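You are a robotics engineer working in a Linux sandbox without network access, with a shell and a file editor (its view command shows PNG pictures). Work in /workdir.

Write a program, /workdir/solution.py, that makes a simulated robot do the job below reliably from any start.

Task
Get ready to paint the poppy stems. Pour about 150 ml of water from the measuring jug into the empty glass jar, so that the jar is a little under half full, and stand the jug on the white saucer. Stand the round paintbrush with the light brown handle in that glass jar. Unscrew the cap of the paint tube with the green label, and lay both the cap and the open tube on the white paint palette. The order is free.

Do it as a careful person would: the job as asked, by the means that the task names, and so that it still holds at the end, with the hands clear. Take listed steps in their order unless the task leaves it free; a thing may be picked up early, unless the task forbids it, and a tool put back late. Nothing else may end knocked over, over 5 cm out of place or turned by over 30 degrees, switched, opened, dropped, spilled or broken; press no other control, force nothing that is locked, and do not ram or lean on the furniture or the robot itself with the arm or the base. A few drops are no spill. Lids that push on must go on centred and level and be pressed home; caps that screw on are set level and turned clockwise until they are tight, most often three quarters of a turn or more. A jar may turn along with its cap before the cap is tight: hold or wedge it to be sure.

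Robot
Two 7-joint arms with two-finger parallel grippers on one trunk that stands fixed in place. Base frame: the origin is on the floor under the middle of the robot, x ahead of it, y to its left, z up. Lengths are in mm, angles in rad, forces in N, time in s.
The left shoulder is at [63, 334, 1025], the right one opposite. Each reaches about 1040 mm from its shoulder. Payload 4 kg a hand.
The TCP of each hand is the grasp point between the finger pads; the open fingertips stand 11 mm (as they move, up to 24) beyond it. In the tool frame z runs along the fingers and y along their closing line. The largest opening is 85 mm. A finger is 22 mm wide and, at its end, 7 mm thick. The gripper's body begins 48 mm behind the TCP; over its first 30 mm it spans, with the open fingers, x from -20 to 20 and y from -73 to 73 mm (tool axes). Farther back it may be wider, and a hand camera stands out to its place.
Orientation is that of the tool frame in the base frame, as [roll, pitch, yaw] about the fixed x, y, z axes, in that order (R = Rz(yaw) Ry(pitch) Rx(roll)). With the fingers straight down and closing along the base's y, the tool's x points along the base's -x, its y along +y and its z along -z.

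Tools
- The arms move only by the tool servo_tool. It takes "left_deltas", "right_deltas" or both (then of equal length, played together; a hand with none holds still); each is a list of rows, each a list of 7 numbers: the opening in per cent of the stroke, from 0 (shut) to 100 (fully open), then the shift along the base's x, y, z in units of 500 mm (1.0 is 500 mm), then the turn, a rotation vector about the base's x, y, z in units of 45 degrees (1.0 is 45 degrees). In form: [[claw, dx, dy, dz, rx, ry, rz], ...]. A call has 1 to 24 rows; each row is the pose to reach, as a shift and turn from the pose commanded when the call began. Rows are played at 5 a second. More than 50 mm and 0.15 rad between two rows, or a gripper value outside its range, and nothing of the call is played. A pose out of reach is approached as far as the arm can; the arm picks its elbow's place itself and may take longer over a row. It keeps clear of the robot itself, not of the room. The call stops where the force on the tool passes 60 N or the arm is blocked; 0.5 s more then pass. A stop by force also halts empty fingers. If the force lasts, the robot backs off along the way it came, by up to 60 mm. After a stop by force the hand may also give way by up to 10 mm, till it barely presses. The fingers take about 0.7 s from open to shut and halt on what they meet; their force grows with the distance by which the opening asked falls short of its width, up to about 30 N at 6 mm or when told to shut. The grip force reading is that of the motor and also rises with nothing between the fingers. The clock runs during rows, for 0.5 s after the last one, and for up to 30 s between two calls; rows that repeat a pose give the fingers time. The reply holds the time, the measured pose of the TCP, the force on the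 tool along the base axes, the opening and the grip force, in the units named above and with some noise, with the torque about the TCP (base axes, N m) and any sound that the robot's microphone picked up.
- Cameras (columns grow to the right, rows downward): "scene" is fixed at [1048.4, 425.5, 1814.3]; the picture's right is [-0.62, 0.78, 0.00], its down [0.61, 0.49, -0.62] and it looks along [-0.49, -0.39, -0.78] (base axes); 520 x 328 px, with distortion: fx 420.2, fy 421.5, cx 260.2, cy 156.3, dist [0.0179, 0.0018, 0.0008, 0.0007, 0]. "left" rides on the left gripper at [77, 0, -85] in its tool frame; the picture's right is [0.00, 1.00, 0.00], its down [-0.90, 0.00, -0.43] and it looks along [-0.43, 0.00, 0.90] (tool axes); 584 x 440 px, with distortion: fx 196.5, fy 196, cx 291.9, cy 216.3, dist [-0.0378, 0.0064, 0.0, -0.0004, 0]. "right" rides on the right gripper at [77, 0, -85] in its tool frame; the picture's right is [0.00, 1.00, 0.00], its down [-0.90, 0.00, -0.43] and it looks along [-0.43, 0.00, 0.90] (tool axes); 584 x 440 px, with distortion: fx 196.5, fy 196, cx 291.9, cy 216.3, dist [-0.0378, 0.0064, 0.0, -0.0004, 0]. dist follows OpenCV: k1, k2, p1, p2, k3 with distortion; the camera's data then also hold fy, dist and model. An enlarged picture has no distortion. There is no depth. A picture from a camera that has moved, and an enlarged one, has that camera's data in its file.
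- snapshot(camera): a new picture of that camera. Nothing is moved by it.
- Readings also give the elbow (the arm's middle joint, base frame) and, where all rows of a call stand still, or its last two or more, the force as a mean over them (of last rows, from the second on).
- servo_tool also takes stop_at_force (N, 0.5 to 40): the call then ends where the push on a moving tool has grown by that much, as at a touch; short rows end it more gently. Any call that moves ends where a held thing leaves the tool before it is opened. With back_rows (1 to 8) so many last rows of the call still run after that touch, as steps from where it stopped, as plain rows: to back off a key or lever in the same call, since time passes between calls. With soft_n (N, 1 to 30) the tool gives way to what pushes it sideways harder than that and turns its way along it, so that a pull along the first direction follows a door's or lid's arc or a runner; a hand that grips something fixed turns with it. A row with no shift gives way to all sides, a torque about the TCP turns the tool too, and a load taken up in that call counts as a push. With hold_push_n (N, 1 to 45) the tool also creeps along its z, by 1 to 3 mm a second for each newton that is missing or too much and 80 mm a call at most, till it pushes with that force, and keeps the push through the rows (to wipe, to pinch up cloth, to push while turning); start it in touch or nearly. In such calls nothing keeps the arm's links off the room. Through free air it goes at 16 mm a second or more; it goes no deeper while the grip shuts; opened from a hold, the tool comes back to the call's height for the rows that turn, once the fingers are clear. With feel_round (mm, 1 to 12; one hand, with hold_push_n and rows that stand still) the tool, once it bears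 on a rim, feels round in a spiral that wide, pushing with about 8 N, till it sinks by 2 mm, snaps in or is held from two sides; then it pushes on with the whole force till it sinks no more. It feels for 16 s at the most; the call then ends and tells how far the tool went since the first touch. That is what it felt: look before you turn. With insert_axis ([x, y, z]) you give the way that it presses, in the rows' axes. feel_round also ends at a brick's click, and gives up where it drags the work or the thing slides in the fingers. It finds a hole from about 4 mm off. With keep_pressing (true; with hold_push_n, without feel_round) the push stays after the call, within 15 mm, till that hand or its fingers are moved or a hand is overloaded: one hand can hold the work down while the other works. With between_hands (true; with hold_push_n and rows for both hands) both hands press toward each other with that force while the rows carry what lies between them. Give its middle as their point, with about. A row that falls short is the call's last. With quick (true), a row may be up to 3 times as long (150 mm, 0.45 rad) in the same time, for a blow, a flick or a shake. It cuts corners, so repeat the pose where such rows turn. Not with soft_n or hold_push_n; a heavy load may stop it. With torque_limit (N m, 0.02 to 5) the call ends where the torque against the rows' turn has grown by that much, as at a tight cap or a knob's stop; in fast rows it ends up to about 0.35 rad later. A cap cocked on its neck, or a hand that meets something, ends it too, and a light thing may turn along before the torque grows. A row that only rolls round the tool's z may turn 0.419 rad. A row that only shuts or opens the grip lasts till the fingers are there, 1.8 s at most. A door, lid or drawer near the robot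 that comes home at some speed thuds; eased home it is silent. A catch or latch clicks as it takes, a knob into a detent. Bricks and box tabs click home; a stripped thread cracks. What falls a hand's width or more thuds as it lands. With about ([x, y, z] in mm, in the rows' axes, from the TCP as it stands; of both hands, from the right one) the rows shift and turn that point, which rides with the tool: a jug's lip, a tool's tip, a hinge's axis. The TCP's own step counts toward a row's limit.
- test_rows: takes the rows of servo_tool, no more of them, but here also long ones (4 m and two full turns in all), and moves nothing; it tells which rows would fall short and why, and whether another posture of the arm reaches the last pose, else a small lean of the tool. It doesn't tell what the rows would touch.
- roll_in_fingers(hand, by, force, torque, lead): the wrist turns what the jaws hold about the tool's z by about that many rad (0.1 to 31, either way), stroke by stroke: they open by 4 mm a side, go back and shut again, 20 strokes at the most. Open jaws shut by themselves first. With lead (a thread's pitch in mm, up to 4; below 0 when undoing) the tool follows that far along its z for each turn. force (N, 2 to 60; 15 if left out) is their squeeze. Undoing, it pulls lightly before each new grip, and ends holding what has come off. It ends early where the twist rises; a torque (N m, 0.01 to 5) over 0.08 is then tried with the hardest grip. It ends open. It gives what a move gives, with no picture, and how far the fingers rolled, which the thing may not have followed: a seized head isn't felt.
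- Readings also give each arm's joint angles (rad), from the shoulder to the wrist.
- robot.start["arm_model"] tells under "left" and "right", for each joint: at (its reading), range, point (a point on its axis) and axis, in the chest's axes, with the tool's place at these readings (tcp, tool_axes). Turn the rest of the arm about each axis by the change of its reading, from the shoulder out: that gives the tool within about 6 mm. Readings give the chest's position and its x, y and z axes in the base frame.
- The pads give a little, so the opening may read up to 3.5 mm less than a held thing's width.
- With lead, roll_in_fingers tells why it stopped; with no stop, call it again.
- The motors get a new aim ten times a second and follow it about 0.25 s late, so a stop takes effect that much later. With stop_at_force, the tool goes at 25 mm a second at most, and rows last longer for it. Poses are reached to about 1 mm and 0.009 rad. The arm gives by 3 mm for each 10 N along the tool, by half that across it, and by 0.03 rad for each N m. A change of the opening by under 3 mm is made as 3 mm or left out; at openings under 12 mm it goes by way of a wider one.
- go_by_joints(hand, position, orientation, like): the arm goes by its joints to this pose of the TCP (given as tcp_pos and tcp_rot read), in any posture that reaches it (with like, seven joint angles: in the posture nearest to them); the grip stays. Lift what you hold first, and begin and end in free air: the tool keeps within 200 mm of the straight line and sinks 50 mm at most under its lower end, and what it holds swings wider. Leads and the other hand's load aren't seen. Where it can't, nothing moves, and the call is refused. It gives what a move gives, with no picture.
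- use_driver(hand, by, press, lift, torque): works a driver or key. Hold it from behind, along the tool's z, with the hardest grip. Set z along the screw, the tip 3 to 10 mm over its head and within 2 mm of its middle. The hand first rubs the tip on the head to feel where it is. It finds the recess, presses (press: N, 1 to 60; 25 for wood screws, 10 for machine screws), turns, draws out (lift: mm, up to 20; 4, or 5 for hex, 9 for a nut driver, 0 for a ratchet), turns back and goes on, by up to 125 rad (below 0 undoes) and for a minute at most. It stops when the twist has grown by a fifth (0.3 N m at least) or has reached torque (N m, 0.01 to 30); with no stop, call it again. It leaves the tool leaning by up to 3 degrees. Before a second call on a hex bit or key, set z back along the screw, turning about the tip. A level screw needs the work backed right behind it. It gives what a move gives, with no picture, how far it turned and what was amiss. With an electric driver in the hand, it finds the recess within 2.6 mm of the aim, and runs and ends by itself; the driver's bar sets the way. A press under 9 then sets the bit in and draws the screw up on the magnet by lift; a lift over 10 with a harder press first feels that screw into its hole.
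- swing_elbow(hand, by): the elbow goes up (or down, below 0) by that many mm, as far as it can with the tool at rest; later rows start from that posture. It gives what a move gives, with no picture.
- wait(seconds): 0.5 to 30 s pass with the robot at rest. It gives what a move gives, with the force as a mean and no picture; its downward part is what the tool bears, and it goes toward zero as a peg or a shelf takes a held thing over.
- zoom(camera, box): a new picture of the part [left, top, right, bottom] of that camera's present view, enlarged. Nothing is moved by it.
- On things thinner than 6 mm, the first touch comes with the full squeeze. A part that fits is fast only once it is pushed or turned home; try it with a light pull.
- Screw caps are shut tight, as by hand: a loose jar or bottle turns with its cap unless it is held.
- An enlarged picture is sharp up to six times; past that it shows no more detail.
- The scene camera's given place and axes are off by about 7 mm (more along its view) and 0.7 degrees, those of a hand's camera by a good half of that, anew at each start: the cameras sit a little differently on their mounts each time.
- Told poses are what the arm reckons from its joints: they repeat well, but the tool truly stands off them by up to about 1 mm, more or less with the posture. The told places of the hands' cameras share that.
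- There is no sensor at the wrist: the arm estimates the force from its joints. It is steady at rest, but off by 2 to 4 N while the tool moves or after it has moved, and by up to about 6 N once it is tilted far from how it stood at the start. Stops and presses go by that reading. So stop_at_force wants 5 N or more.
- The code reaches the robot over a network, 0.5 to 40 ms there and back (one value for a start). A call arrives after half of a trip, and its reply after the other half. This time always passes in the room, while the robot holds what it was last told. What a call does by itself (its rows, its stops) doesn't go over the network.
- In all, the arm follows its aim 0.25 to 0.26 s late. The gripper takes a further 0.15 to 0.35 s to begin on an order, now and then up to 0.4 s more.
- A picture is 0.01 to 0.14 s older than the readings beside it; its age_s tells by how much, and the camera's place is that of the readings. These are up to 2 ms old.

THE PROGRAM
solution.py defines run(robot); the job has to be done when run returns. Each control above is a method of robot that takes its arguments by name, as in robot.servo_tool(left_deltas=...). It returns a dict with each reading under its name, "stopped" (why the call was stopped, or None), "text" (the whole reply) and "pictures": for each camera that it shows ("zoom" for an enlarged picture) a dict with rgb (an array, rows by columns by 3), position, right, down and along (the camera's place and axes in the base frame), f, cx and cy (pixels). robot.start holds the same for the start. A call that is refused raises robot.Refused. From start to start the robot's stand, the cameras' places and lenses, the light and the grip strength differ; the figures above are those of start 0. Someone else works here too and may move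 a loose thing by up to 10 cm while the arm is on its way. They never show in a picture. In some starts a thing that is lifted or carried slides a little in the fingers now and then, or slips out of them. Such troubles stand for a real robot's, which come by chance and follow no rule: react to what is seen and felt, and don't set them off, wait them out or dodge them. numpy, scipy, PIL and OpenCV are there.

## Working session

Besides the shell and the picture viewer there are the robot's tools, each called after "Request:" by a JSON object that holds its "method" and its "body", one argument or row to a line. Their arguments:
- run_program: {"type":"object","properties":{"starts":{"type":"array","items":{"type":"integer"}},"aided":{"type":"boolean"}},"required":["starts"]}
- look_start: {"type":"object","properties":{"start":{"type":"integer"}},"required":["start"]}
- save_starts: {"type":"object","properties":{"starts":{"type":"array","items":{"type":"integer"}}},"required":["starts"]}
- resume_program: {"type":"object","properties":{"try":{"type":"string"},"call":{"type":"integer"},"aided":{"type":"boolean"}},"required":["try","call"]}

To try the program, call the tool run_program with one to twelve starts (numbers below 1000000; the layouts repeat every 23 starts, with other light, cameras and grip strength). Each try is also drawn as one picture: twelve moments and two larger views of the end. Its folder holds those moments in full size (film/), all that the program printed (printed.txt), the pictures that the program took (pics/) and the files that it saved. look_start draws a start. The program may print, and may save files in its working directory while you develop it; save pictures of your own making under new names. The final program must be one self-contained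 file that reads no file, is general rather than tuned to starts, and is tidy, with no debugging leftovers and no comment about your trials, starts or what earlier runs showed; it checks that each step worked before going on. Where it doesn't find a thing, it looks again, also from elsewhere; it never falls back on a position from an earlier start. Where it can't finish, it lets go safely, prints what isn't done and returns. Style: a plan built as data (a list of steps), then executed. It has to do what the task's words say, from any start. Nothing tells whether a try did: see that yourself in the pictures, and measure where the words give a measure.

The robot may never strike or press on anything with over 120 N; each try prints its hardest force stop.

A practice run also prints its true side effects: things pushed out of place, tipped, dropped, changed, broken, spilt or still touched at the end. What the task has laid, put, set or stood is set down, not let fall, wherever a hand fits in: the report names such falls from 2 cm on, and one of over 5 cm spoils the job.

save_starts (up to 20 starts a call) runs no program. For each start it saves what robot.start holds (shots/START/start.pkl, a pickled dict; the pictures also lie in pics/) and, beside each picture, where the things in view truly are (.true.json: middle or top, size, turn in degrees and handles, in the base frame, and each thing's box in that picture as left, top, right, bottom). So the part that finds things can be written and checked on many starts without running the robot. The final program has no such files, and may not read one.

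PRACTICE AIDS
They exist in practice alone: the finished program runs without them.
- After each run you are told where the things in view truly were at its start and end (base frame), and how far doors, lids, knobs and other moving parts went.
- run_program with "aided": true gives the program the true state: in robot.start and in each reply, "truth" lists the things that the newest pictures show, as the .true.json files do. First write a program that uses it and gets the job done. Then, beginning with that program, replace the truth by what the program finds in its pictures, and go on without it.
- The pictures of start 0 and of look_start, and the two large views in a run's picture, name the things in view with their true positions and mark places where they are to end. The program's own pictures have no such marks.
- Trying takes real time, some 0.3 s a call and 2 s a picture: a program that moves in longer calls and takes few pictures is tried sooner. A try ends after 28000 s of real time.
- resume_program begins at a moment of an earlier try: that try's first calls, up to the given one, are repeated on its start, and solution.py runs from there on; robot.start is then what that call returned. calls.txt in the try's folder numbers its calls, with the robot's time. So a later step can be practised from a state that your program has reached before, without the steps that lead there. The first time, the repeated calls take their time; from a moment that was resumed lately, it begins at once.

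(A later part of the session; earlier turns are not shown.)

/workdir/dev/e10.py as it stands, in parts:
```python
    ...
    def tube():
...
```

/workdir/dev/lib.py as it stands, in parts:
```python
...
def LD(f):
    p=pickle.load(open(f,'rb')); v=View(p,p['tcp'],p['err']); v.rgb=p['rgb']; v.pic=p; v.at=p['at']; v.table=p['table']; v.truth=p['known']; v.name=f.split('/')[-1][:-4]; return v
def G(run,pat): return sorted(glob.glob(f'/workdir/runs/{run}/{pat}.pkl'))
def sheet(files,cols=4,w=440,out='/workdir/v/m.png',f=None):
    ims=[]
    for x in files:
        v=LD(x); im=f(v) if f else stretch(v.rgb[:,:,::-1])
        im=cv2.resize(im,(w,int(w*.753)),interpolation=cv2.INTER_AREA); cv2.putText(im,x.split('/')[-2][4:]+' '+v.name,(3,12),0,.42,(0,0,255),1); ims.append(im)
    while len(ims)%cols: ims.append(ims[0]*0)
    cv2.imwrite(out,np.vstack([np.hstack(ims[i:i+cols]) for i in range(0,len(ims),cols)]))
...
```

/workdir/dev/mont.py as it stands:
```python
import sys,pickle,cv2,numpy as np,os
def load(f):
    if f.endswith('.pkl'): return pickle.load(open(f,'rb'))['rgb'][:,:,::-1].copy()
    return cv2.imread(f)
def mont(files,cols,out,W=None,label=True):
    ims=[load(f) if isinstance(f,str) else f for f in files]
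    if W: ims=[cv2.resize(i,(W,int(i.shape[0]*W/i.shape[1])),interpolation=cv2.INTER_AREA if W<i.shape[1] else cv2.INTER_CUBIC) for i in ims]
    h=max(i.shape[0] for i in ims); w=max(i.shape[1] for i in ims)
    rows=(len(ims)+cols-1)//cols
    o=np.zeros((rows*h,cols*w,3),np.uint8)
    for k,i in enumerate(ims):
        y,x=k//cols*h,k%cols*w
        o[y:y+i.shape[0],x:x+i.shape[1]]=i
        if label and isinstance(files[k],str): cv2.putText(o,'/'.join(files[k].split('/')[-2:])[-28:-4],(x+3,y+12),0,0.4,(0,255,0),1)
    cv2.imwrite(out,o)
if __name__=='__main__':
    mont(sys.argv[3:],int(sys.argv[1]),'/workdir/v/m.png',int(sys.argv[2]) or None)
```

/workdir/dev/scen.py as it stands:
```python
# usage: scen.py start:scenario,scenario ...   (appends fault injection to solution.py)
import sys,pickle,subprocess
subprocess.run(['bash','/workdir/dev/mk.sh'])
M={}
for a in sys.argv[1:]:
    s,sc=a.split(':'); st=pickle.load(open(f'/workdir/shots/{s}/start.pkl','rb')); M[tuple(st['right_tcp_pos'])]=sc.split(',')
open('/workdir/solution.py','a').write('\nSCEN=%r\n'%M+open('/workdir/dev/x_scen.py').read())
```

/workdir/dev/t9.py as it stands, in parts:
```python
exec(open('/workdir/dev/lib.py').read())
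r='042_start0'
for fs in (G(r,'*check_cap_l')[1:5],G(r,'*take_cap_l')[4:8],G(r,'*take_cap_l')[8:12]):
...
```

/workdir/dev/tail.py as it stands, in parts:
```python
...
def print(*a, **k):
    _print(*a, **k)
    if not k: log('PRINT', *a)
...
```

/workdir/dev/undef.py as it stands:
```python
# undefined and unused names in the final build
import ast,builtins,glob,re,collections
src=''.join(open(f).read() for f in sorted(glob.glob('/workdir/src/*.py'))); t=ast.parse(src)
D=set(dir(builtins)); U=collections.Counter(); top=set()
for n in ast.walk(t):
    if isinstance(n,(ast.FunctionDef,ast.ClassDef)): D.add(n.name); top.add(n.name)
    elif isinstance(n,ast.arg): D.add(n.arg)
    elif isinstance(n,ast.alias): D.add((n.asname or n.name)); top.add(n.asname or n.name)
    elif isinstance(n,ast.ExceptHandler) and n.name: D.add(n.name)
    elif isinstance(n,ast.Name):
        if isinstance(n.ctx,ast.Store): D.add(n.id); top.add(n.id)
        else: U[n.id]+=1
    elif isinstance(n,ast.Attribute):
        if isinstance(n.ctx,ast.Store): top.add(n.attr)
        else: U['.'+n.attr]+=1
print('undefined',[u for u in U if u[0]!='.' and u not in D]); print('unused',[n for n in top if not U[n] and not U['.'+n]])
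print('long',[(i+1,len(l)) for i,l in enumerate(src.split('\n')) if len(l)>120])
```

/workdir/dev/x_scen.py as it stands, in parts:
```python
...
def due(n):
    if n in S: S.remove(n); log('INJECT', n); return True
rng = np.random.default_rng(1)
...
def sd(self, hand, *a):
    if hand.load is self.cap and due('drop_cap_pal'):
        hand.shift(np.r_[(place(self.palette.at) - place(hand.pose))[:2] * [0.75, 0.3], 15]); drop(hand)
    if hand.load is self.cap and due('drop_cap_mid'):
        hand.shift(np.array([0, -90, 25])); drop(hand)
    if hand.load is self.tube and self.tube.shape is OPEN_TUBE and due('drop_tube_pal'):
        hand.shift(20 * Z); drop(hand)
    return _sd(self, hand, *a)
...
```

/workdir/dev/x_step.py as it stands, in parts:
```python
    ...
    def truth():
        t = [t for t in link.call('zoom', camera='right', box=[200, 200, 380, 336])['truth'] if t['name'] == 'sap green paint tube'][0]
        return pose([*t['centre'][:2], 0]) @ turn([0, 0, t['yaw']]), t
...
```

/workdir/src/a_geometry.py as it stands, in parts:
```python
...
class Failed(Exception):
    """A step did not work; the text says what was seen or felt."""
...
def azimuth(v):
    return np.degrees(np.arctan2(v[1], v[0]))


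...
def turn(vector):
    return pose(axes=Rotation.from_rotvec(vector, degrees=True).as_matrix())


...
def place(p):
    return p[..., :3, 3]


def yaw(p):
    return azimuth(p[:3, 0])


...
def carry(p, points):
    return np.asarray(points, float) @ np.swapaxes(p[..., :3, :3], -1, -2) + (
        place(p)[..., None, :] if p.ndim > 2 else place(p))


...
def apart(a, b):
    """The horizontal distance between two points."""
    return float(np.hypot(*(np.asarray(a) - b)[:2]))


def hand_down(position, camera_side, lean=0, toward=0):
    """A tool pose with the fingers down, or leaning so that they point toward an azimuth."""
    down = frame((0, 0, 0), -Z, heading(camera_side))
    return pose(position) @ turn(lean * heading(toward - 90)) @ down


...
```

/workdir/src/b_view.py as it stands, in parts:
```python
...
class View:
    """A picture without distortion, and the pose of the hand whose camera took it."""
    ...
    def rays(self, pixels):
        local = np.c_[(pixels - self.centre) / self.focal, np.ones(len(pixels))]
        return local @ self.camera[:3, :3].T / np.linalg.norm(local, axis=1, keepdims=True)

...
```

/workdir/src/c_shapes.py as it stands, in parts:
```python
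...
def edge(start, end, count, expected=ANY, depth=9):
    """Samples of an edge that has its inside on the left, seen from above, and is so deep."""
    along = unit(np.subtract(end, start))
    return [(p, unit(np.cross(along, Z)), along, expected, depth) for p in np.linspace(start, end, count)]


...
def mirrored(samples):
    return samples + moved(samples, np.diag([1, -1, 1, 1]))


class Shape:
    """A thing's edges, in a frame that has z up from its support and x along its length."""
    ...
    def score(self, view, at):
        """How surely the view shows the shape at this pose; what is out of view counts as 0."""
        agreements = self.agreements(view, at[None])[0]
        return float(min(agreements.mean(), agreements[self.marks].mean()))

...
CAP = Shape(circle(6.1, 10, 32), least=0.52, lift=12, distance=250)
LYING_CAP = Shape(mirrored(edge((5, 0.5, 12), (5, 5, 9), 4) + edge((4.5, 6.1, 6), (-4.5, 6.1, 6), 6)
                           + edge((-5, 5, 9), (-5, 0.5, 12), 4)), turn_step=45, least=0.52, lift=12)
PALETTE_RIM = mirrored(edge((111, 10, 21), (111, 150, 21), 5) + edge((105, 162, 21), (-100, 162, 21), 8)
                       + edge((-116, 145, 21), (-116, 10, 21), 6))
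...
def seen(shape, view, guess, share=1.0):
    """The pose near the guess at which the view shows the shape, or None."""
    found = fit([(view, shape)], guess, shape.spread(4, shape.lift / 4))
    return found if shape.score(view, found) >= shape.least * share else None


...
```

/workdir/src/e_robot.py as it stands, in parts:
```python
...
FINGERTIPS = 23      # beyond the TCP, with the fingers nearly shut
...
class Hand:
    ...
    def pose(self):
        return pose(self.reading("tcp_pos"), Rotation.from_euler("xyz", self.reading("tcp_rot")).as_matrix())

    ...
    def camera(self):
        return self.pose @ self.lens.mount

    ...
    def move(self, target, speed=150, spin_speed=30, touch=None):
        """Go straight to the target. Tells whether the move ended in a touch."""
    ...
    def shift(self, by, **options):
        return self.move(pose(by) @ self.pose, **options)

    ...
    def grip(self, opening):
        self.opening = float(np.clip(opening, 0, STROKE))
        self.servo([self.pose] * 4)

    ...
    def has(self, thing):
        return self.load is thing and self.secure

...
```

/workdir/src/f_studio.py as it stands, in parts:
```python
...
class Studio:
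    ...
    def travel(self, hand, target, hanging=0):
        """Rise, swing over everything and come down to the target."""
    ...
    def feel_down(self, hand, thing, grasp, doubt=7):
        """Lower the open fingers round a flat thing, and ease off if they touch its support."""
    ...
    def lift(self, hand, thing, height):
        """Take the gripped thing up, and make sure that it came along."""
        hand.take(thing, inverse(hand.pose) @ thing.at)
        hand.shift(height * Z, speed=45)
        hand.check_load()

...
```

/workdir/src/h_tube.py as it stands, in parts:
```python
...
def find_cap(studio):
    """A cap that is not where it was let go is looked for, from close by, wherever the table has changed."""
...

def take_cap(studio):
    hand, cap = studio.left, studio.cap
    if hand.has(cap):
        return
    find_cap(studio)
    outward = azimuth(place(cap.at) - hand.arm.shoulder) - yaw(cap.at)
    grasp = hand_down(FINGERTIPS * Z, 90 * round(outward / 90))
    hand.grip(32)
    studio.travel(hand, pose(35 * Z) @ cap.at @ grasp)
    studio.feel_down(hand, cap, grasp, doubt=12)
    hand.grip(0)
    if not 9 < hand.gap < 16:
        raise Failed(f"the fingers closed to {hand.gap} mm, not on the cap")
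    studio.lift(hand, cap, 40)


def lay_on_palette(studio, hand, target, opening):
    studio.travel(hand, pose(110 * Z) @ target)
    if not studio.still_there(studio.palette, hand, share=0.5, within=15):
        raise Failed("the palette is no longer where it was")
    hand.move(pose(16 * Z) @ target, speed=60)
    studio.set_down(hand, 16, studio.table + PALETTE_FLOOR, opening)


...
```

Request:
{"method": "run_program", "body": {
  "starts": [8,6,11,12,0,4],
  "aided": true
}}

```text
start 8: the program ran to its end; ended at 281 s after 85 calls; force stops 0; side effects: none; picture: runs/088_start8/film.png
truly, at the start (base frame, mm): measuring jug middle [530.0, -295.0, 822.0], turned -90.0 degrees; glass jar middle [590.0, -160.0, 802.0], turned -90.0 degrees; saucer middle [730.0, -410.0, 760.0], turned -90.0 degrees; round paintbrush middle [528.0, -26.0, 769.0], turned 168.0 degrees; sap green paint tube middle [461.0, -143.0, 757.0], turned 1.0 degrees; paint palette middle [467.0, 366.0, 765.0], turned -84.0 degrees; poppy page middle [539.0, 69.0, 765.0], turned to -0.0 degrees (shut 0.0, open 160.0); sketchbook middle [533.0, 80.0, 761.0], turned -61.0 degrees; tube cap middle [460.0, -104.0, 759.0], turned 1.0 degrees; palette lid middle [466.0, 362.0, 754.0], turned -84.0 degrees; terracotta water pot middle [695.0, 280.0, 795.0], turned -90.0 degrees; violet paint tube middle [712.0, 175.0, 760.0], turned 6.0 degrees; tube cap middle [709.0, 213.0, 762.0], turned 6.0 degrees; cobalt blue paint tube middle [739.0, 178.0, 765.0], turned -41.0 degrees; mauve paint tube middle [748.0, 155.0, 767.0], turned -51.0 degrees; orange paint tube middle [737.0, 105.0, 754.0], turned -82.0 degrees
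truly, at the end (base frame, mm): measuring jug middle [530.0, -295.0, 822.0], turned -90.0 degrees; glass jar middle [590.0, -160.0, 802.0], turned -90.0 degrees; saucer middle [730.0, -410.0, 760.0], turned -90.0 degrees; round paintbrush middle [528.0, -26.0, 769.0], turned 168.0 degrees; sap green paint tube middle [460.0, -143.0, 757.0], turned 1.0 degrees; paint palette middle [467.0, 366.0, 765.0], turned -84.0 degrees; tube cap middle [521.0, 402.0, 766.0], turned 92.0 degrees; palette lid middle [466.0, 362.0, 754.0], turned -84.0 degrees; pencil sketch middle [514.0, 641.0, 750.0], its own corners [[397.0, 780.0, 751.0], [422.0, 484.0, 750.0], [631.0, 502.0, 750.0], [606.0, 798.0, 750.0]], 100% lying open; terracotta water pot middle [695.0, 280.0, 795.0], turned -90.0 degrees
truly, parts that move: poppy page turns from 0 (shut) to 160 (open) degrees: -0 at the start, -0 to -0 on the way, -0 at the end; bamboo slats turns from 62 (shut) to 0 (open) degrees: 62.3 at the start, 62.3 to 62.3 on the way, 62.3 at the end; bamboo slats turns from 115 (shut) to 0 (open) degrees: 115.5 at the start, 115.5 to 115.5 on the way, 115.5 at the end; bamboo slats turns from 30 (shut) to 0 (open) degrees: 2.3 at the start, 2.3 to 2.3 on the way, 2.3 at the end; bamboo slats turns from 30 (shut) to 0 (open) degrees: -0 at the start, -0 to -0 on the way, -0 at the end
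All done.

start 6: the program ran to its end; ended at 224 s after 91 calls; force stops 0; side effects: none; picture: runs/088_start6/film.png
truly, at the start (base frame, mm): measuring jug middle [580.0, -295.0, 822.0], turned -90.0 degrees; glass jar middle [640.0, -160.0, 802.0], turned -90.0 degrees; saucer middle [780.0, -410.0, 760.0], turned -90.0 degrees; round paintbrush middle [578.0, -26.0, 769.0], turned 168.0 degrees; sap green paint tube middle [511.0, -143.0, 757.0], turned 1.0 degrees; paint palette middle [517.0, 366.0, 765.0], turned -84.0 degrees; poppy page middle [589.0, 69.0, 765.0], turned to -0.0 degrees (shut 0.0, open 160.0)
truly, at the end (base frame, mm): measuring jug middle [769.0, -400.0, 834.0], turned 136.0 degrees; glass jar middle [640.0, -160.0, 802.0], turned -90.0 degrees; saucer middle [780.0, -411.0, 760.0], turned -91.0 degrees; round paintbrush middle [578.0, -26.0, 769.0], turned 168.0 degrees; sap green paint tube middle [511.0, -143.0, 757.0], turned 1.0 degrees; paint palette middle [517.0, 366.0, 765.0], turned -84.0 degrees; palette lid middle [516.0, 362.0, 754.0], turned -84.0 degrees; pencil sketch middle [564.0, 641.0, 750.0], its own corners [[447.0, 780.0, 751.0], [472.0, 484.0, 750.0], [681.0, 502.0, 750.0], [656.0, 798.0, 750.0]], 100% lying open; tube cap middle [510.0, -104.0, 759.0], turned 1.0 degrees
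truly, parts that move: poppy page turns from 0 (shut) to 160 (open) degrees: -0 at the start, -0 to -0 on the way, -0 at the end; bamboo slats turns from 62 (shut) to 0 (open) degrees: 62.3 at the start, 62.3 to 62.3 on the way, 62.3 at the end; bamboo slats turns from 115 (shut) to 0 (open) degrees: 115.5 at the start, 115.5 to 115.5 on the way, 115.5 at the end; bamboo slats turns from 62 (shut) to 0 (open) degrees: 62.3 at the start, 62.3 to 62.3 on the way, 62.3 at the end; bamboo slats turns from 30 (shut) to 0 (open) degrees: -0 at the start, -0 to -0 on the way, -0 at the end; bamboo slats turns from 115 (shut) to 0 (open) degrees: 115.5 at the start, 115.5 to 115.5 on the way, 115.5 at the end; bamboo slats turns from 30 (shut) to 0 (open) degrees: 2.3 at the start, 2.3 to 2.3 on the way, 2.3 at the end; bamboo slats turns from 30 (shut) to 0 (open) degrees: 0 at the start, 0 to 0 on the way, 0 at the end
All done.

start 11: the program ran to its end; ended at 440 s after 153 calls; force stops 0; side effects: none; picture: runs/088_start11/film.png
truly, at the start (base frame, mm): measuring jug middle [530.0, -295.0, 822.0], turned -90.0 degrees; glass jar middle [590.0, -160.0, 802.0], turned -90.0 degrees; saucer middle [730.0, -410.0, 760.0], turned -90.0 degrees; round paintbrush middle [528.0, -26.0, 769.0], turned 168.0 degrees; sap green paint tube middle [461.0, -143.0, 757.0], turned 1.0 degrees; paint palette middle [467.0, 366.0, 765.0], turned -84.0 degrees; poppy page middle [539.0, 69.0, 765.0], turned to -0.0 degrees (shut 0.0, open 160.0); sketchbook middle [533.0, 80.0, 761.0], turned -61.0 degrees; tube cap middle [460.0, -104.0, 759.0], turned 1.0 degrees
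truly, at the end (base frame, mm): measuring jug middle [530.0, -295.0, 822.0], turned -90.0 degrees; glass jar middle [590.0, -160.0, 802.0], turned -90.0 degrees; saucer middle [730.0, -410.0, 760.0], turned -90.0 degrees; round paintbrush middle [596.0, -143.0, 830.0], turned -47.0 degrees; sap green paint tube middle [525.0, 310.0, 768.0], turned -36.0 degrees; paint palette middle [467.0, 369.0, 765.0], turned -84.0 degrees; tube cap middle [491.0, 421.0, 767.0], turned 60.0 degrees; palette lid middle [466.0, 362.0, 754.0], turned -84.0 degrees; pencil sketch middle [514.0, 641.0, 750.0], its own corners [[397.0, 780.0, 751.0], [422.0, 484.0, 750.0], [631.0, 502.0, 750.0], [606.0, 798.0, 750.0]], 100% lying open; terracotta water pot middle [695.0, 280.0, 795.0], turned -90.0 degrees
truly, parts that move: poppy page turns from 0 (shut) to 160 (open) degrees: -0 at the start, -0 to -0 on the way, -0 at the end; bamboo slats turns from 62 (shut) to 0 (open) degrees: 62.3 at the start, 62.3 to 62.3 on the way, 62.3 at the end; bamboo slats turns from 115 (shut) to 0 (open) degrees: 115.5 at the start, 115.5 to 115.5 on the way, 115.5 at the end; bamboo slats turns from 30 (shut) to 0 (open) degrees: 2.3 at the start, 2.3 to 2.3 on the way, 2.3 at the end; bamboo slats turns from 30 (shut) to 0 (open) degrees: -0 at the start, -0 to -0 on the way, -0 at the end; bamboo slats turns from 30 (shut) to 0 (open) degrees: 0 at the start, 0 to 0 on the way, 0 at the end
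lay_cap: the cap did not stay in the fingers
take_cap: the fingers closed to 0.0 mm, not on the cap
All done.

start 12: the program ran to its end; ended at 442 s after 150 calls; force stops 0; side effects: none; picture: runs/088_start12/film.png
truly, at the start (base frame, mm): measuring jug middle [530.0, -345.0, 822.0], turned -90.0 degrees; glass jar middle [590.0, -210.0, 802.0], turned -90.0 degrees; saucer middle [730.0, -460.0, 760.0], turned -90.0 degrees; round paintbrush middle [528.0, -76.0, 769.0], turned 168.0 degrees; sap green paint tube middle [461.0, -193.0, 757.0], turned 1.0 degrees; paint palette middle [467.0, 316.0, 765.0], turned -84.0 degrees; poppy page middle [539.0, 19.0, 765.0], turned to -0.0 degrees (shut 0.0, open 160.0); sketchbook middle [533.0, 30.0, 761.0], turned -61.0 degrees; tube cap middle [460.0, -154.0, 759.0], turned 1.0 degrees
truly, at the end (base frame, mm): measuring jug middle [530.0, -345.0, 822.0], turned -90.0 degrees; glass jar middle [590.0, -210.0, 802.0], turned -90.0 degrees; saucer middle [730.0, -460.0, 760.0], turned -90.0 degrees; round paintbrush middle [528.0, -76.0, 769.0], turned 168.0 degrees; sap green paint tube middle [461.0, -194.0, 757.0], turned 1.0 degrees; paint palette middle [467.0, 316.0, 765.0], turned -84.0 degrees; palette lid middle [466.0, 312.0, 754.0], turned -84.0 degrees; pencil sketch middle [514.0, 591.0, 750.0], its own corners [[397.0, 730.0, 751.0], [422.0, 434.0, 750.0], [631.0, 452.0, 750.0], [606.0, 748.0, 750.0]], 100% lying open; tube cap middle [530.0, 222.0, 767.0], turned -65.0 degrees; poppy study card middle [700.0, -280.0, 750.0], turned -86.0 degrees
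truly, parts that move: poppy page turns from 0 (shut) to 160 (open) degrees: -0 at the start, -0 to -0 on the way, -0 at the end; wooden paint box lid turns from 0 (shut) to 112 (open) degrees: 112 at the start, 112 to 112 on the way, 112 at the end; bamboo slats turns from 62 (shut) to 0 (open) degrees: 62.3 at the start, 62.3 to 62.3 on the way, 62.3 at the end; bamboo slats turns from 30 (shut) to 0 (open) degrees: 2.3 at the start, 2.3 to 2.3 on the way, 2.3 at the end; bamboo slats turns from 115 (shut) to 0 (open) degrees: 115.5 at the start, 115.5 to 115.5 on the way, 115.5 at the end
lay_cap: the cap did not stay in the fingers
take_cap: the cap was not found
check_cap: the cap was not found
take_cap: the cap was not found
All done.

start 0: the program ran to its end; ended at 454 s after 162 calls; force stops 0; side effects: none; picture: runs/088_start0/film.png
truly, at the start (base frame, mm): measuring jug middle [580.0, -295.0, 822.0], turned -90.0 degrees; glass jar middle [640.0, -160.0, 802.0], turned -90.0 degrees; saucer middle [780.0, -410.0, 760.0], turned -90.0 degrees; round paintbrush middle [578.0, -26.0, 769.0], turned 168.0 degrees; sap green paint tube middle [511.0, -143.0, 757.0], turned 1.0 degrees; paint palette middle [517.0, 366.0, 765.0], turned -84.0 degrees
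truly, at the end (base frame, mm): measuring jug middle [580.0, -295.0, 822.0], turned -90.0 degrees; glass jar middle [640.0, -160.0, 802.0], turned -90.0 degrees; saucer middle [780.0, -410.0, 760.0], turned -90.0 degrees; round paintbrush middle [647.0, -144.0, 830.0], turned -47.0 degrees; sap green paint tube middle [574.0, 307.0, 768.0], turned -39.0 degrees; paint palette middle [517.0, 366.0, 765.0], turned -84.0 degrees; tube cap middle [570.0, 402.0, 767.0], turned 131.0 degrees; palette lid middle [516.0, 362.0, 754.0], turned -84.0 degrees; pencil sketch middle [564.0, 641.0, 750.0], its own corners [[447.0, 780.0, 751.0], [472.0, 484.0, 750.0], [681.0, 502.0, 750.0], [656.0, 798.0, 750.0]], 100% lying open
truly, parts that move: poppy page turns from 0 (shut) to 160 (open) degrees: -0 at the start, -0 to -0 on the way, -0 at the end; bamboo slats turns from 62 (shut) to 0 (open) degrees: 62.3 at the start, 62.3 to 62.3 on the way, 62.3 at the end; bamboo slats turns from 62 (shut) to 0 (open) degrees: 62.3 at the start, 62.3 to 62.3 on the way, 62.3 at the end; bamboo slats turns from 30 (shut) to 0 (open) degrees: 2.3 at the start, 2.3 to 2.3 on the way, 2.3 at the end; bamboo slats turns from 115 (shut) to 0 (open) degrees: 115.5 at the start, 115.5 to 115.5 on the way, 115.5 at the end; bamboo slats turns from 30 (shut) to 0 (open) degrees: -0 at the start, -0 to -0 on the way, -0 at the end; bamboo slats turns from 30 (shut) to 0 (open) degrees: 0 at the start, 0 to 0 on the way, 0 at the end
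lay_cap: the cap did not stay in the fingers
All done.

start 4: the program ran to its end; ended at 621 s after 243 calls; force stops 0; side effects: none; picture: runs/088_start4/film.png
truly, at the start (base frame, mm): measuring jug middle [530.0, -345.0, 822.0], turned -90.0 degrees; glass jar middle [590.0, -210.0, 802.0], turned -90.0 degrees; saucer middle [730.0, -460.0, 760.0], turned -90.0 degrees; round paintbrush middle [528.0, -76.0, 769.0], turned 168.0 degrees; sap green paint tube middle [461.0, -193.0, 757.0], turned 1.0 degrees; paint palette middle [467.0, 316.0, 765.0], turned -84.0 degrees; tube cap middle [460.0, -154.0, 759.0], turned 1.0 degrees; poppy page middle [539.0, 19.0, 765.0], turned to -0.0 degrees (shut 0.0, open 160.0); sketchbook middle [533.0, 30.0, 761.0], turned -61.0 degrees; poppy study card middle [700.0, -280.0, 750.0], turned -86.0 degrees
truly, at the end (base frame, mm): measuring jug middle [530.0, -345.0, 822.0], turned -90.0 degrees; glass jar middle [590.0, -210.0, 802.0], turned -90.0 degrees; saucer middle [730.0, -460.0, 760.0], turned -90.0 degrees; round paintbrush middle [598.0, -193.0, 831.0], turned -42.0 degrees; sap green paint tube middle [518.0, 335.0, 768.0], turned -35.0 degrees; paint palette middle [467.0, 316.0, 765.0], turned -84.0 degrees; palette lid middle [466.0, 312.0, 754.0], turned -84.0 degrees; pencil sketch middle [514.0, 591.0, 750.0], its own corners [[397.0, 730.0, 751.0], [422.0, 434.0, 750.0], [631.0, 452.0, 750.0], [606.0, 748.0, 750.0]], 100% lying open; tube cap middle [514.0, 182.0, 756.0], turned -116.0 degrees; poppy study card middle [700.0, -280.0, 750.0], turned -86.0 degrees
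truly, parts that move: poppy page turns from 0 (shut) to 160 (open) degrees: -0 at the start, -0 to -0 on the way, -0 at the end; brass hook turns from 0 (shut) to 80 (open) degrees: 80 at the start, 80 to 80 on the way, 80 at the end; bamboo slats turns from 62 (shut) to 0 (open) degrees: 62.3 at the start, 62.3 to 62.3 on the way, 62.3 at the end; bamboo slats turns from 30 (shut) to 0 (open) degrees: 2.3 at the start, 2.3 to 2.3 on the way, 2.3 at the end; wooden paint box lid turns from 0 (shut) to 112 (open) degrees: 112 at the start, 112 to 112 on the way, 112 at the end; bamboo slats turns from 115 (shut) to 0 (open) degrees: 115.5 at the start, 115.5 to 115.5 on the way, 115.5 at the end; bamboo slats turns from 30 (shut) to 0 (open) degrees: -0 at the start, -0 to -0 on the way, -0 at the end; bamboo slats turns from 30 (shut) to 0 (open) degrees: 0 at the start, 0 to 0 on the way, 0 at the end
lay_cap: the cap did not stay in the fingers
take_cap: the fingers closed to 0.0 mm, not on the cap
check_cap: the cap does not lie on the palette
take_cap: the cap was not found
check_cap: the cap does not lie on the palette
take_cap: the fingers closed to 0.0 mm, not on the cap
check_cap: the cap does not lie on the palette
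take_cap: the fingers closed to 0.0 mm, not on the cap
check_cap: the cap does not lie on the palette
take_cap: the cap was not found
check_cap: the cap does not lie on the palette
Not done: the cap is on the palette
```

```bash
cd /workdir && for s in 4 12 11; do echo == $s; grep -v "^jump" runs/088_start$s/log.txt | sed -n '/INJECT/,$p' | grep -E "see .*cap |stop|MOVED|grip|PRINT" | cut -c1-140 | head -24; done; cat > /tmp/a.py <<'EOF'
exec(open('/workdir/dev/lib.py').read())
F=[]
for r in ('088_start4','088_start12','088_start11'):
    F+=[f for f in G(r,'*take_cap_l') if LD(f).focal>900][:2]
sheet(F,cols=3,w=440,f=lambda v:v.rgb[:,:,::-1].copy())
EOF
python3 /tmp/a.py
```

```text
== 4
  grip left 0.0 0.0 20.6
PRINT lay_cap: the cap did not stay in the fingers
  stop 287.9 in row 3 (left hand): the force on the tool changed  [513.3, 182.6, 794.8]
  grip left 0.0 0.0 20.8
PRINT take_cap: the fingers closed to 0.0 mm, not on the cap
  see 022_check_cap_l cap True 0.61 shift 0.5 err [ 0.1 -0.6 13.2] 89.2
PRINT check_cap: the cap does not lie on the palette
PRINT take_cap: the cap was not found
  see 029_check_cap_l cap True 0.62 shift 0.6 err [ 0.1 -0.5 14.6] 90.1
PRINT check_cap: the cap does not lie on the palette
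  stop 380.3 in row 3 (left hand): the force on the tool changed  [513.0, 182.5, 795.2]
  grip left 0.0 0.0 21.3
PRINT take_cap: the fingers closed to 0.0 mm, not on the cap
  see 036_check_cap_l cap True 0.58 shift 0.7 err [ 0.3 -0.5 14.7] 89.9
PRINT check_cap: the cap does not lie on the palette
  stop 433.5 in row 3 (left hand): the force on the tool changed  [512.5, 182.6, 795.2]
  grip left 0.0 0.0 21.8
PRINT take_cap: the fingers closed to 0.0 mm, not on the cap
  see 043_check_cap_l cap True 0.63 shift 1.0 err [-0.2 -0.6 11.1] 89.5
PRINT check_cap: the cap does not lie on the palette
PRINT take_cap: the cap was not found
  see 051_check_cap_l cap True 0.57 shift 0.9 err [ 0.1 -0.7 15.1] 92.1
PRINT check_cap: the cap does not lie on the palette
  stop 509.2 in row 11 (right hand): the force on the tool change [522.2, 343.2, 789.1]
== 12
  grip left 0.0 0.0 20.6
PRINT lay_cap: the cap did not stay in the fingers
PRINT take_cap: the cap was not found
  see 023_check_cap_l cap False 0.36 shift 11.4 err [-37.3  -3.   -7.3] 0.0
  see 028_check_cap_l cap False 0.36 shift 5.0 err [ 1.4 -0.6 -2.1] 0.0
  see 028_check_cap_l cap False 0.51 shift 4.0 err [ 0.3 -0.9 11. ] 90.1
PRINT check_cap: the cap was not found
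  see 033_take_cap_l cap False 0.33 shift 6.7 err [ 0.9 -0.3  0.2] 0.0
  see 033_take_cap_l cap False 0.5 shift 7.2 err [ 1.4 -0.2 -1.4] -1.1
  see 034_take_cap_l cap False 0.05 shift 15.1 err [-216.7 -146.     3.2] 0.0
  see 034_take_cap_l cap False 0.26 shift 9.0 err [-225.4 -143.9   11.4] 77.3
PRINT take_cap: the cap was not found
  see 035_check_cap_l cap False 0.37 shift 11.3 err [-37.1  -2.8 -11.5] 0.0
  see 040_check_cap_l cap False 0.34 shift 6.5 err [-0.4 -0.7  1.5] 0.0
  see 040_check_cap_l cap True 0.54 shift 7.3 err [  0.7   0.1 -10.6] 0.7
  see 042_check_cap_l cap True 0.58 shift 0.8 err [  0.8  -0.7 -10.9] -0.0
  stop 424.1 in row 20 (right hand): the force on the tool change [461.1, -182.7, 776.4]
PRINT All done.
== 11
  grip left 0.0 0.0 32.4
PRINT lay_cap: the cap did not stay in the fingers
  stop 287.8 in row 4 (left hand): the force on the tool changed  [489.7, 424.6, 793.0]
  grip left 0.0 0.0 31.8
PRINT take_cap: the fingers closed to 0.0 mm, not on the cap
MOVED 292.7 tube cap [490.0, 424.0, 767.0] 99.0 -> [491.0, 419.0, 768.0] -81.0 90 tcp [491.0, 425.0, 797.0] [444.0, -373.0, 1100.0]
  see 022_check_cap_l cap True 0.66 shift 4.1 err [-0.6  0.9 19.6] -51.7
  stop 318.4 in row 11 (right hand): the force on the tool change [530.1, 313.3, 787.2]
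  grip right 0.0 4.8 37.7
  stop 397.0 in row 4 (right hand): the force on the tool changed [602.2, -141.7, 903.7]
MOVED 398.7 round paintbrush [597.0, -149.0, 844.0] -30.0 -> [596.0, -143.0, 830.0] -47.0 24 tcp [393.0, -24.0, 991.0] [602.0, -142.0, 904.0
  see 036_check_cap_l cap True 0.64 shift 3.6 err [-0.3  1.2 21.5] -51.8
PRINT All done.
```

View /workdir/v/m.png

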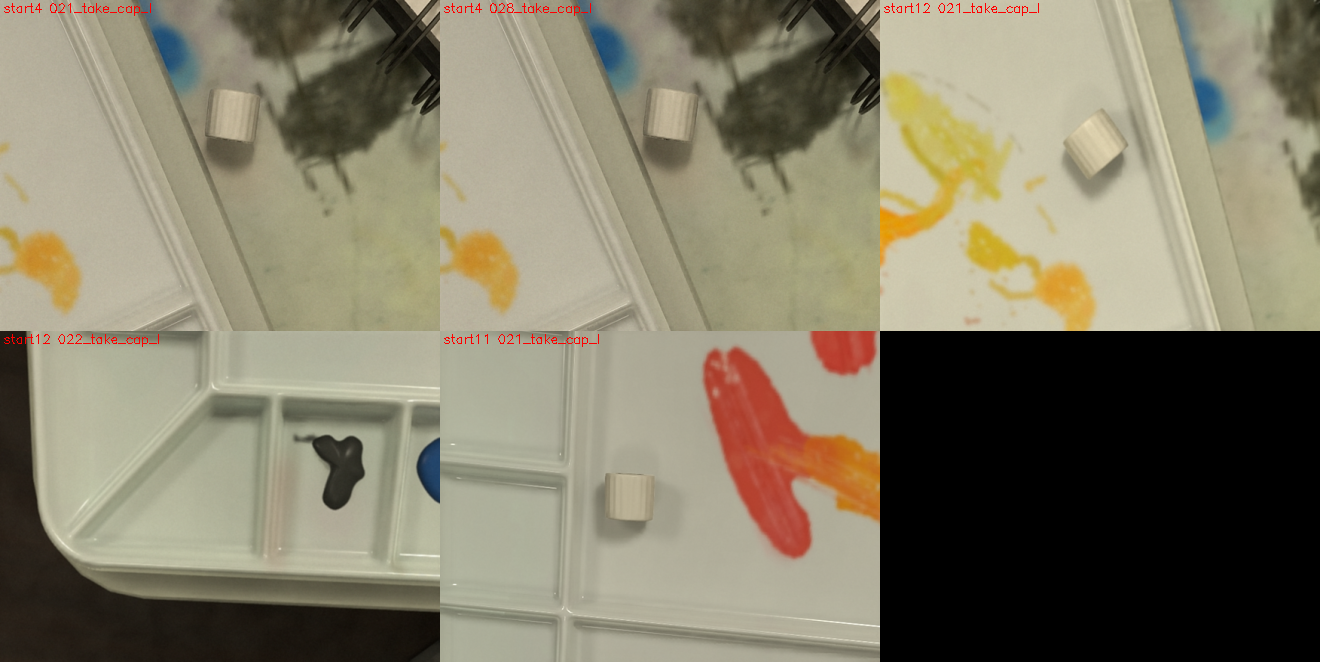

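```bash
cd /workdir && cat > /tmp/a.py <<'EOF'
exec(open('/workdir/dev/lib.py').read())
def mk(L,z,R=6.1): return Shape(mirrored(edge((L,0.6,z),(L,5.2,z),5)+edge((L-.7,R,6),(.7-L,R,6),8)+edge((-L,5.2,z),(-L,0.6,z),5)),turn_step=45,least=0.52,lift=12)
V={'cur':LYING_CAP,'5.5/8':mk(5.5,8),'5.8/8':mk(5.8,8),'5.5/6':mk(5.5,6),'5.5/10':mk(5.5,10)}
T={k:[] for k in V}; Fa={k:[] for k in V}; rng=np.random.default_rng(0)
for run in ('088_start4','088_start12','088_start11','088_start0','087_start11','087_start8','042_start0'):
    for f in G(run,'*_cap_l'):
        v=LD(f); t=v.truth.get('tube cap')
        if v.focal<1100: continue
        ray=v.rays(np.array([[292,220.]]))[0]; c=place(v.camera)+ray*(v.camera[2,3]-760)/-ray[2]
        near=apart(c,t['centre'])<14
        if near and not 60<t['tilt']<120: continue
        if not near and apart(c,t['centre'])<45: continue
        g=pose(np.r_[(np.array(t['centre'][:2])+rng.normal(0,2.5,2)) if near else c[:2],v.table+7])
        for k,s in V.items():
            p=seen(s,v,g,-9); (T if near else Fa)[k].append(round(s.score(v,p),2))
for k in V: print(k,sorted(T[k])[:8],np.mean(T[k]).round(2),len(T[k]),sorted(Fa[k])[-4:])
EOF
timeout 560 python3 /tmp/a.py
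```

```text
cur [0.41, 0.44, 0.49, 0.5, 0.51, 0.53, 0.54, 0.54] 0.58 24 [0.38, 0.39, 0.4, 0.42]
5.5/8 [0.36, 0.41, 0.42, 0.43, 0.49, 0.49, 0.52, 0.53] 0.56 24 [0.27, 0.27, 0.3, 0.4]
5.8/8 [-0.02, 0.02, 0.09, 0.1, 0.36, 0.37, 0.43, 0.44] 0.45 24 [0.33, 0.33, 0.38, 0.4]
5.5/6 [0.44, 0.45, 0.46, 0.49, 0.49, 0.52, 0.53, 0.56] 0.58 24 [0.28, 0.32, 0.36, 0.37]
5.5/10 [0.38, 0.4, 0.42, 0.43, 0.45, 0.47, 0.49, 0.5] 0.55 24 [0.29, 0.29, 0.3, 0.4]
```

```bash
cd /workdir && python3 - <<'EOF'
s=open('/tmp/a.py').read()
s=s.replace("        g=pose(","""        p=dict(v.pic); p['rgb']=cv2.resize(p['rgb'],None,fx=K,fy=K,interpolation=cv2.INTER_AREA); p['f']*=K; p['cx']=(p['cx']+.5)*K-.5; p['cy']=(p['cy']+.5)*K-.5
        w=View(p,p['tcp'],p['err']); w.table=v.table; v=w
        g=pose(""").replace("def mk(","K=float(sys.argv[1])\ndef mk(").replace("'5.8/8':mk(5.8,8),","").replace(",'5.5/10':mk(5.5,10)",",'circle':CAP")
open('/tmp/a.py','w').write(s)
EOF
timeout 280 python3 /tmp/a.py 0.5; timeout 280 python3 /tmp/a.py 0.35
```

```text
cur [0.07, 0.39, 0.43, 0.49, 0.49, 0.52, 0.52, 0.53] 0.55 24 [0.38, 0.39, 0.4, 0.42]
5.5/8 [0.41, 0.42, 0.44, 0.52, 0.53, 0.54, 0.54, 0.54] 0.57 24 [0.32, 0.36, 0.38, 0.43]
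5.5/6 [0.26, 0.44, 0.52, 0.53, 0.53, 0.53, 0.53, 0.54] 0.56 24 [0.33, 0.37, 0.38, 0.39]
circle [0.36, 0.37, 0.37, 0.37, 0.37, 0.38, 0.38, 0.38] 0.42 24 [0.64, 0.64, 0.66, 0.68]
cur [0.11, 0.29, 0.31, 0.34, 0.41, 0.45, 0.5, 0.51] 0.5 24 [0.4, 0.41, 0.44, 0.45]
5.5/8 [0.21, 0.48, 0.48, 0.48, 0.49, 0.5, 0.51, 0.51] 0.54 24 [0.35, 0.41, 0.41, 0.5]
5.5/6 [0.17, 0.43, 0.46, 0.48, 0.51, 0.51, 0.51, 0.52] 0.53 24 [0.34, 0.41, 0.42, 0.48]
circle [0.37, 0.4, 0.4, 0.41, 0.41, 0.41, 0.42, 0.42] 0.44 24 [0.45, 0.69, 0.72, 0.72]
```

```bash
cd /workdir && python3 - <<'EOF'
def sub(f,a,b):
    s=open(f).read(); assert s.count(a)==1,(f,a,s.count(a)); open(f,'w').write(s.replace(a,b))
c='src/c_shapes.py'
s=open(c).read()
sub(c,s[s.index('LYING_CAP ='):s.index('PALETTE_RIM =')],'''LYING_CAP = Shape(mirrored(edge((5.5, 0.6, 6), (5.5, 5.2, 6), 5) + edge((4.8, 6.1, 6), (-4.8, 6.1, 6), 8)
                           + edge((-5.5, 5.2, 6), (-5.5, 0.6, 6), 5)), turn_step=45, least=0.43, lift=12)
''')
h='src/h_tube.py'
s=open(h).read()
sub(h,s[s.index('def take_cap('):s.index('def lay_on_palette(')],'''def take_cap(studio):
    """Pick up a cap that fell; if a rim beside it is in the fingers' way, they try it crosswise."""
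    hand, cap = studio.left, studio.cap
    if hand.has(cap):
        return
    find_cap(studio)
    found = cap.at
    quarter = (azimuth(place(found) - hand.arm.shoulder) - yaw(found)) // 90
    for side in (90 * quarter, 90 * quarter + 90):
        cap.at, grasp = found, hand_down(FINGERTIPS * Z, side)
        hand.grip(22)
        studio.travel(hand, pose(35 * Z) @ cap.at @ grasp)
        studio.feel_down(hand, cap, grasp, doubt=20)
        hand.grip(0)
        if 9 < hand.gap < 16:
            studio.lift(hand, cap, 40)
            return
    raise Failed(f"the fingers closed to {hand.gap} mm, not on the cap")


''')
s=open('dev/x_scen.py').read()
s=s.replace("    if hand.load is self.tube and self.tube.shape","""    if hand.load is self.cap and due('put_cap_out'):
        hand.shift(40 * Z); hand.move(pose(np.r_[carry(self.palette.at, (137, 58, 0))[:2], self.table + 60], hand.pose[:3, :3]) @ turn(-84 * Z + 90 * Z)); hand.shift(-40 * Z, speed=15, touch=7); hand.grip(20); hand.shift(60 * Z); hand.grip(0)
    if hand.load is self.tube and self.tube.shape""")
open('dev/x_scen.py','w').write(s)
EOF
python3 dev/scen.py 4:tubeonly,drop_cap 12:tubeonly,drop_cap 7:tubeonly,put_cap_out 11:tubeonly,drop_cap 9:tubeonly,drop_cap 13:tubeonly,drop_cap_pal; python3 dev/undef.py
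```

```text
1531 solution.py
undefined []
unused ['run', '_', '__init__']
long []
```

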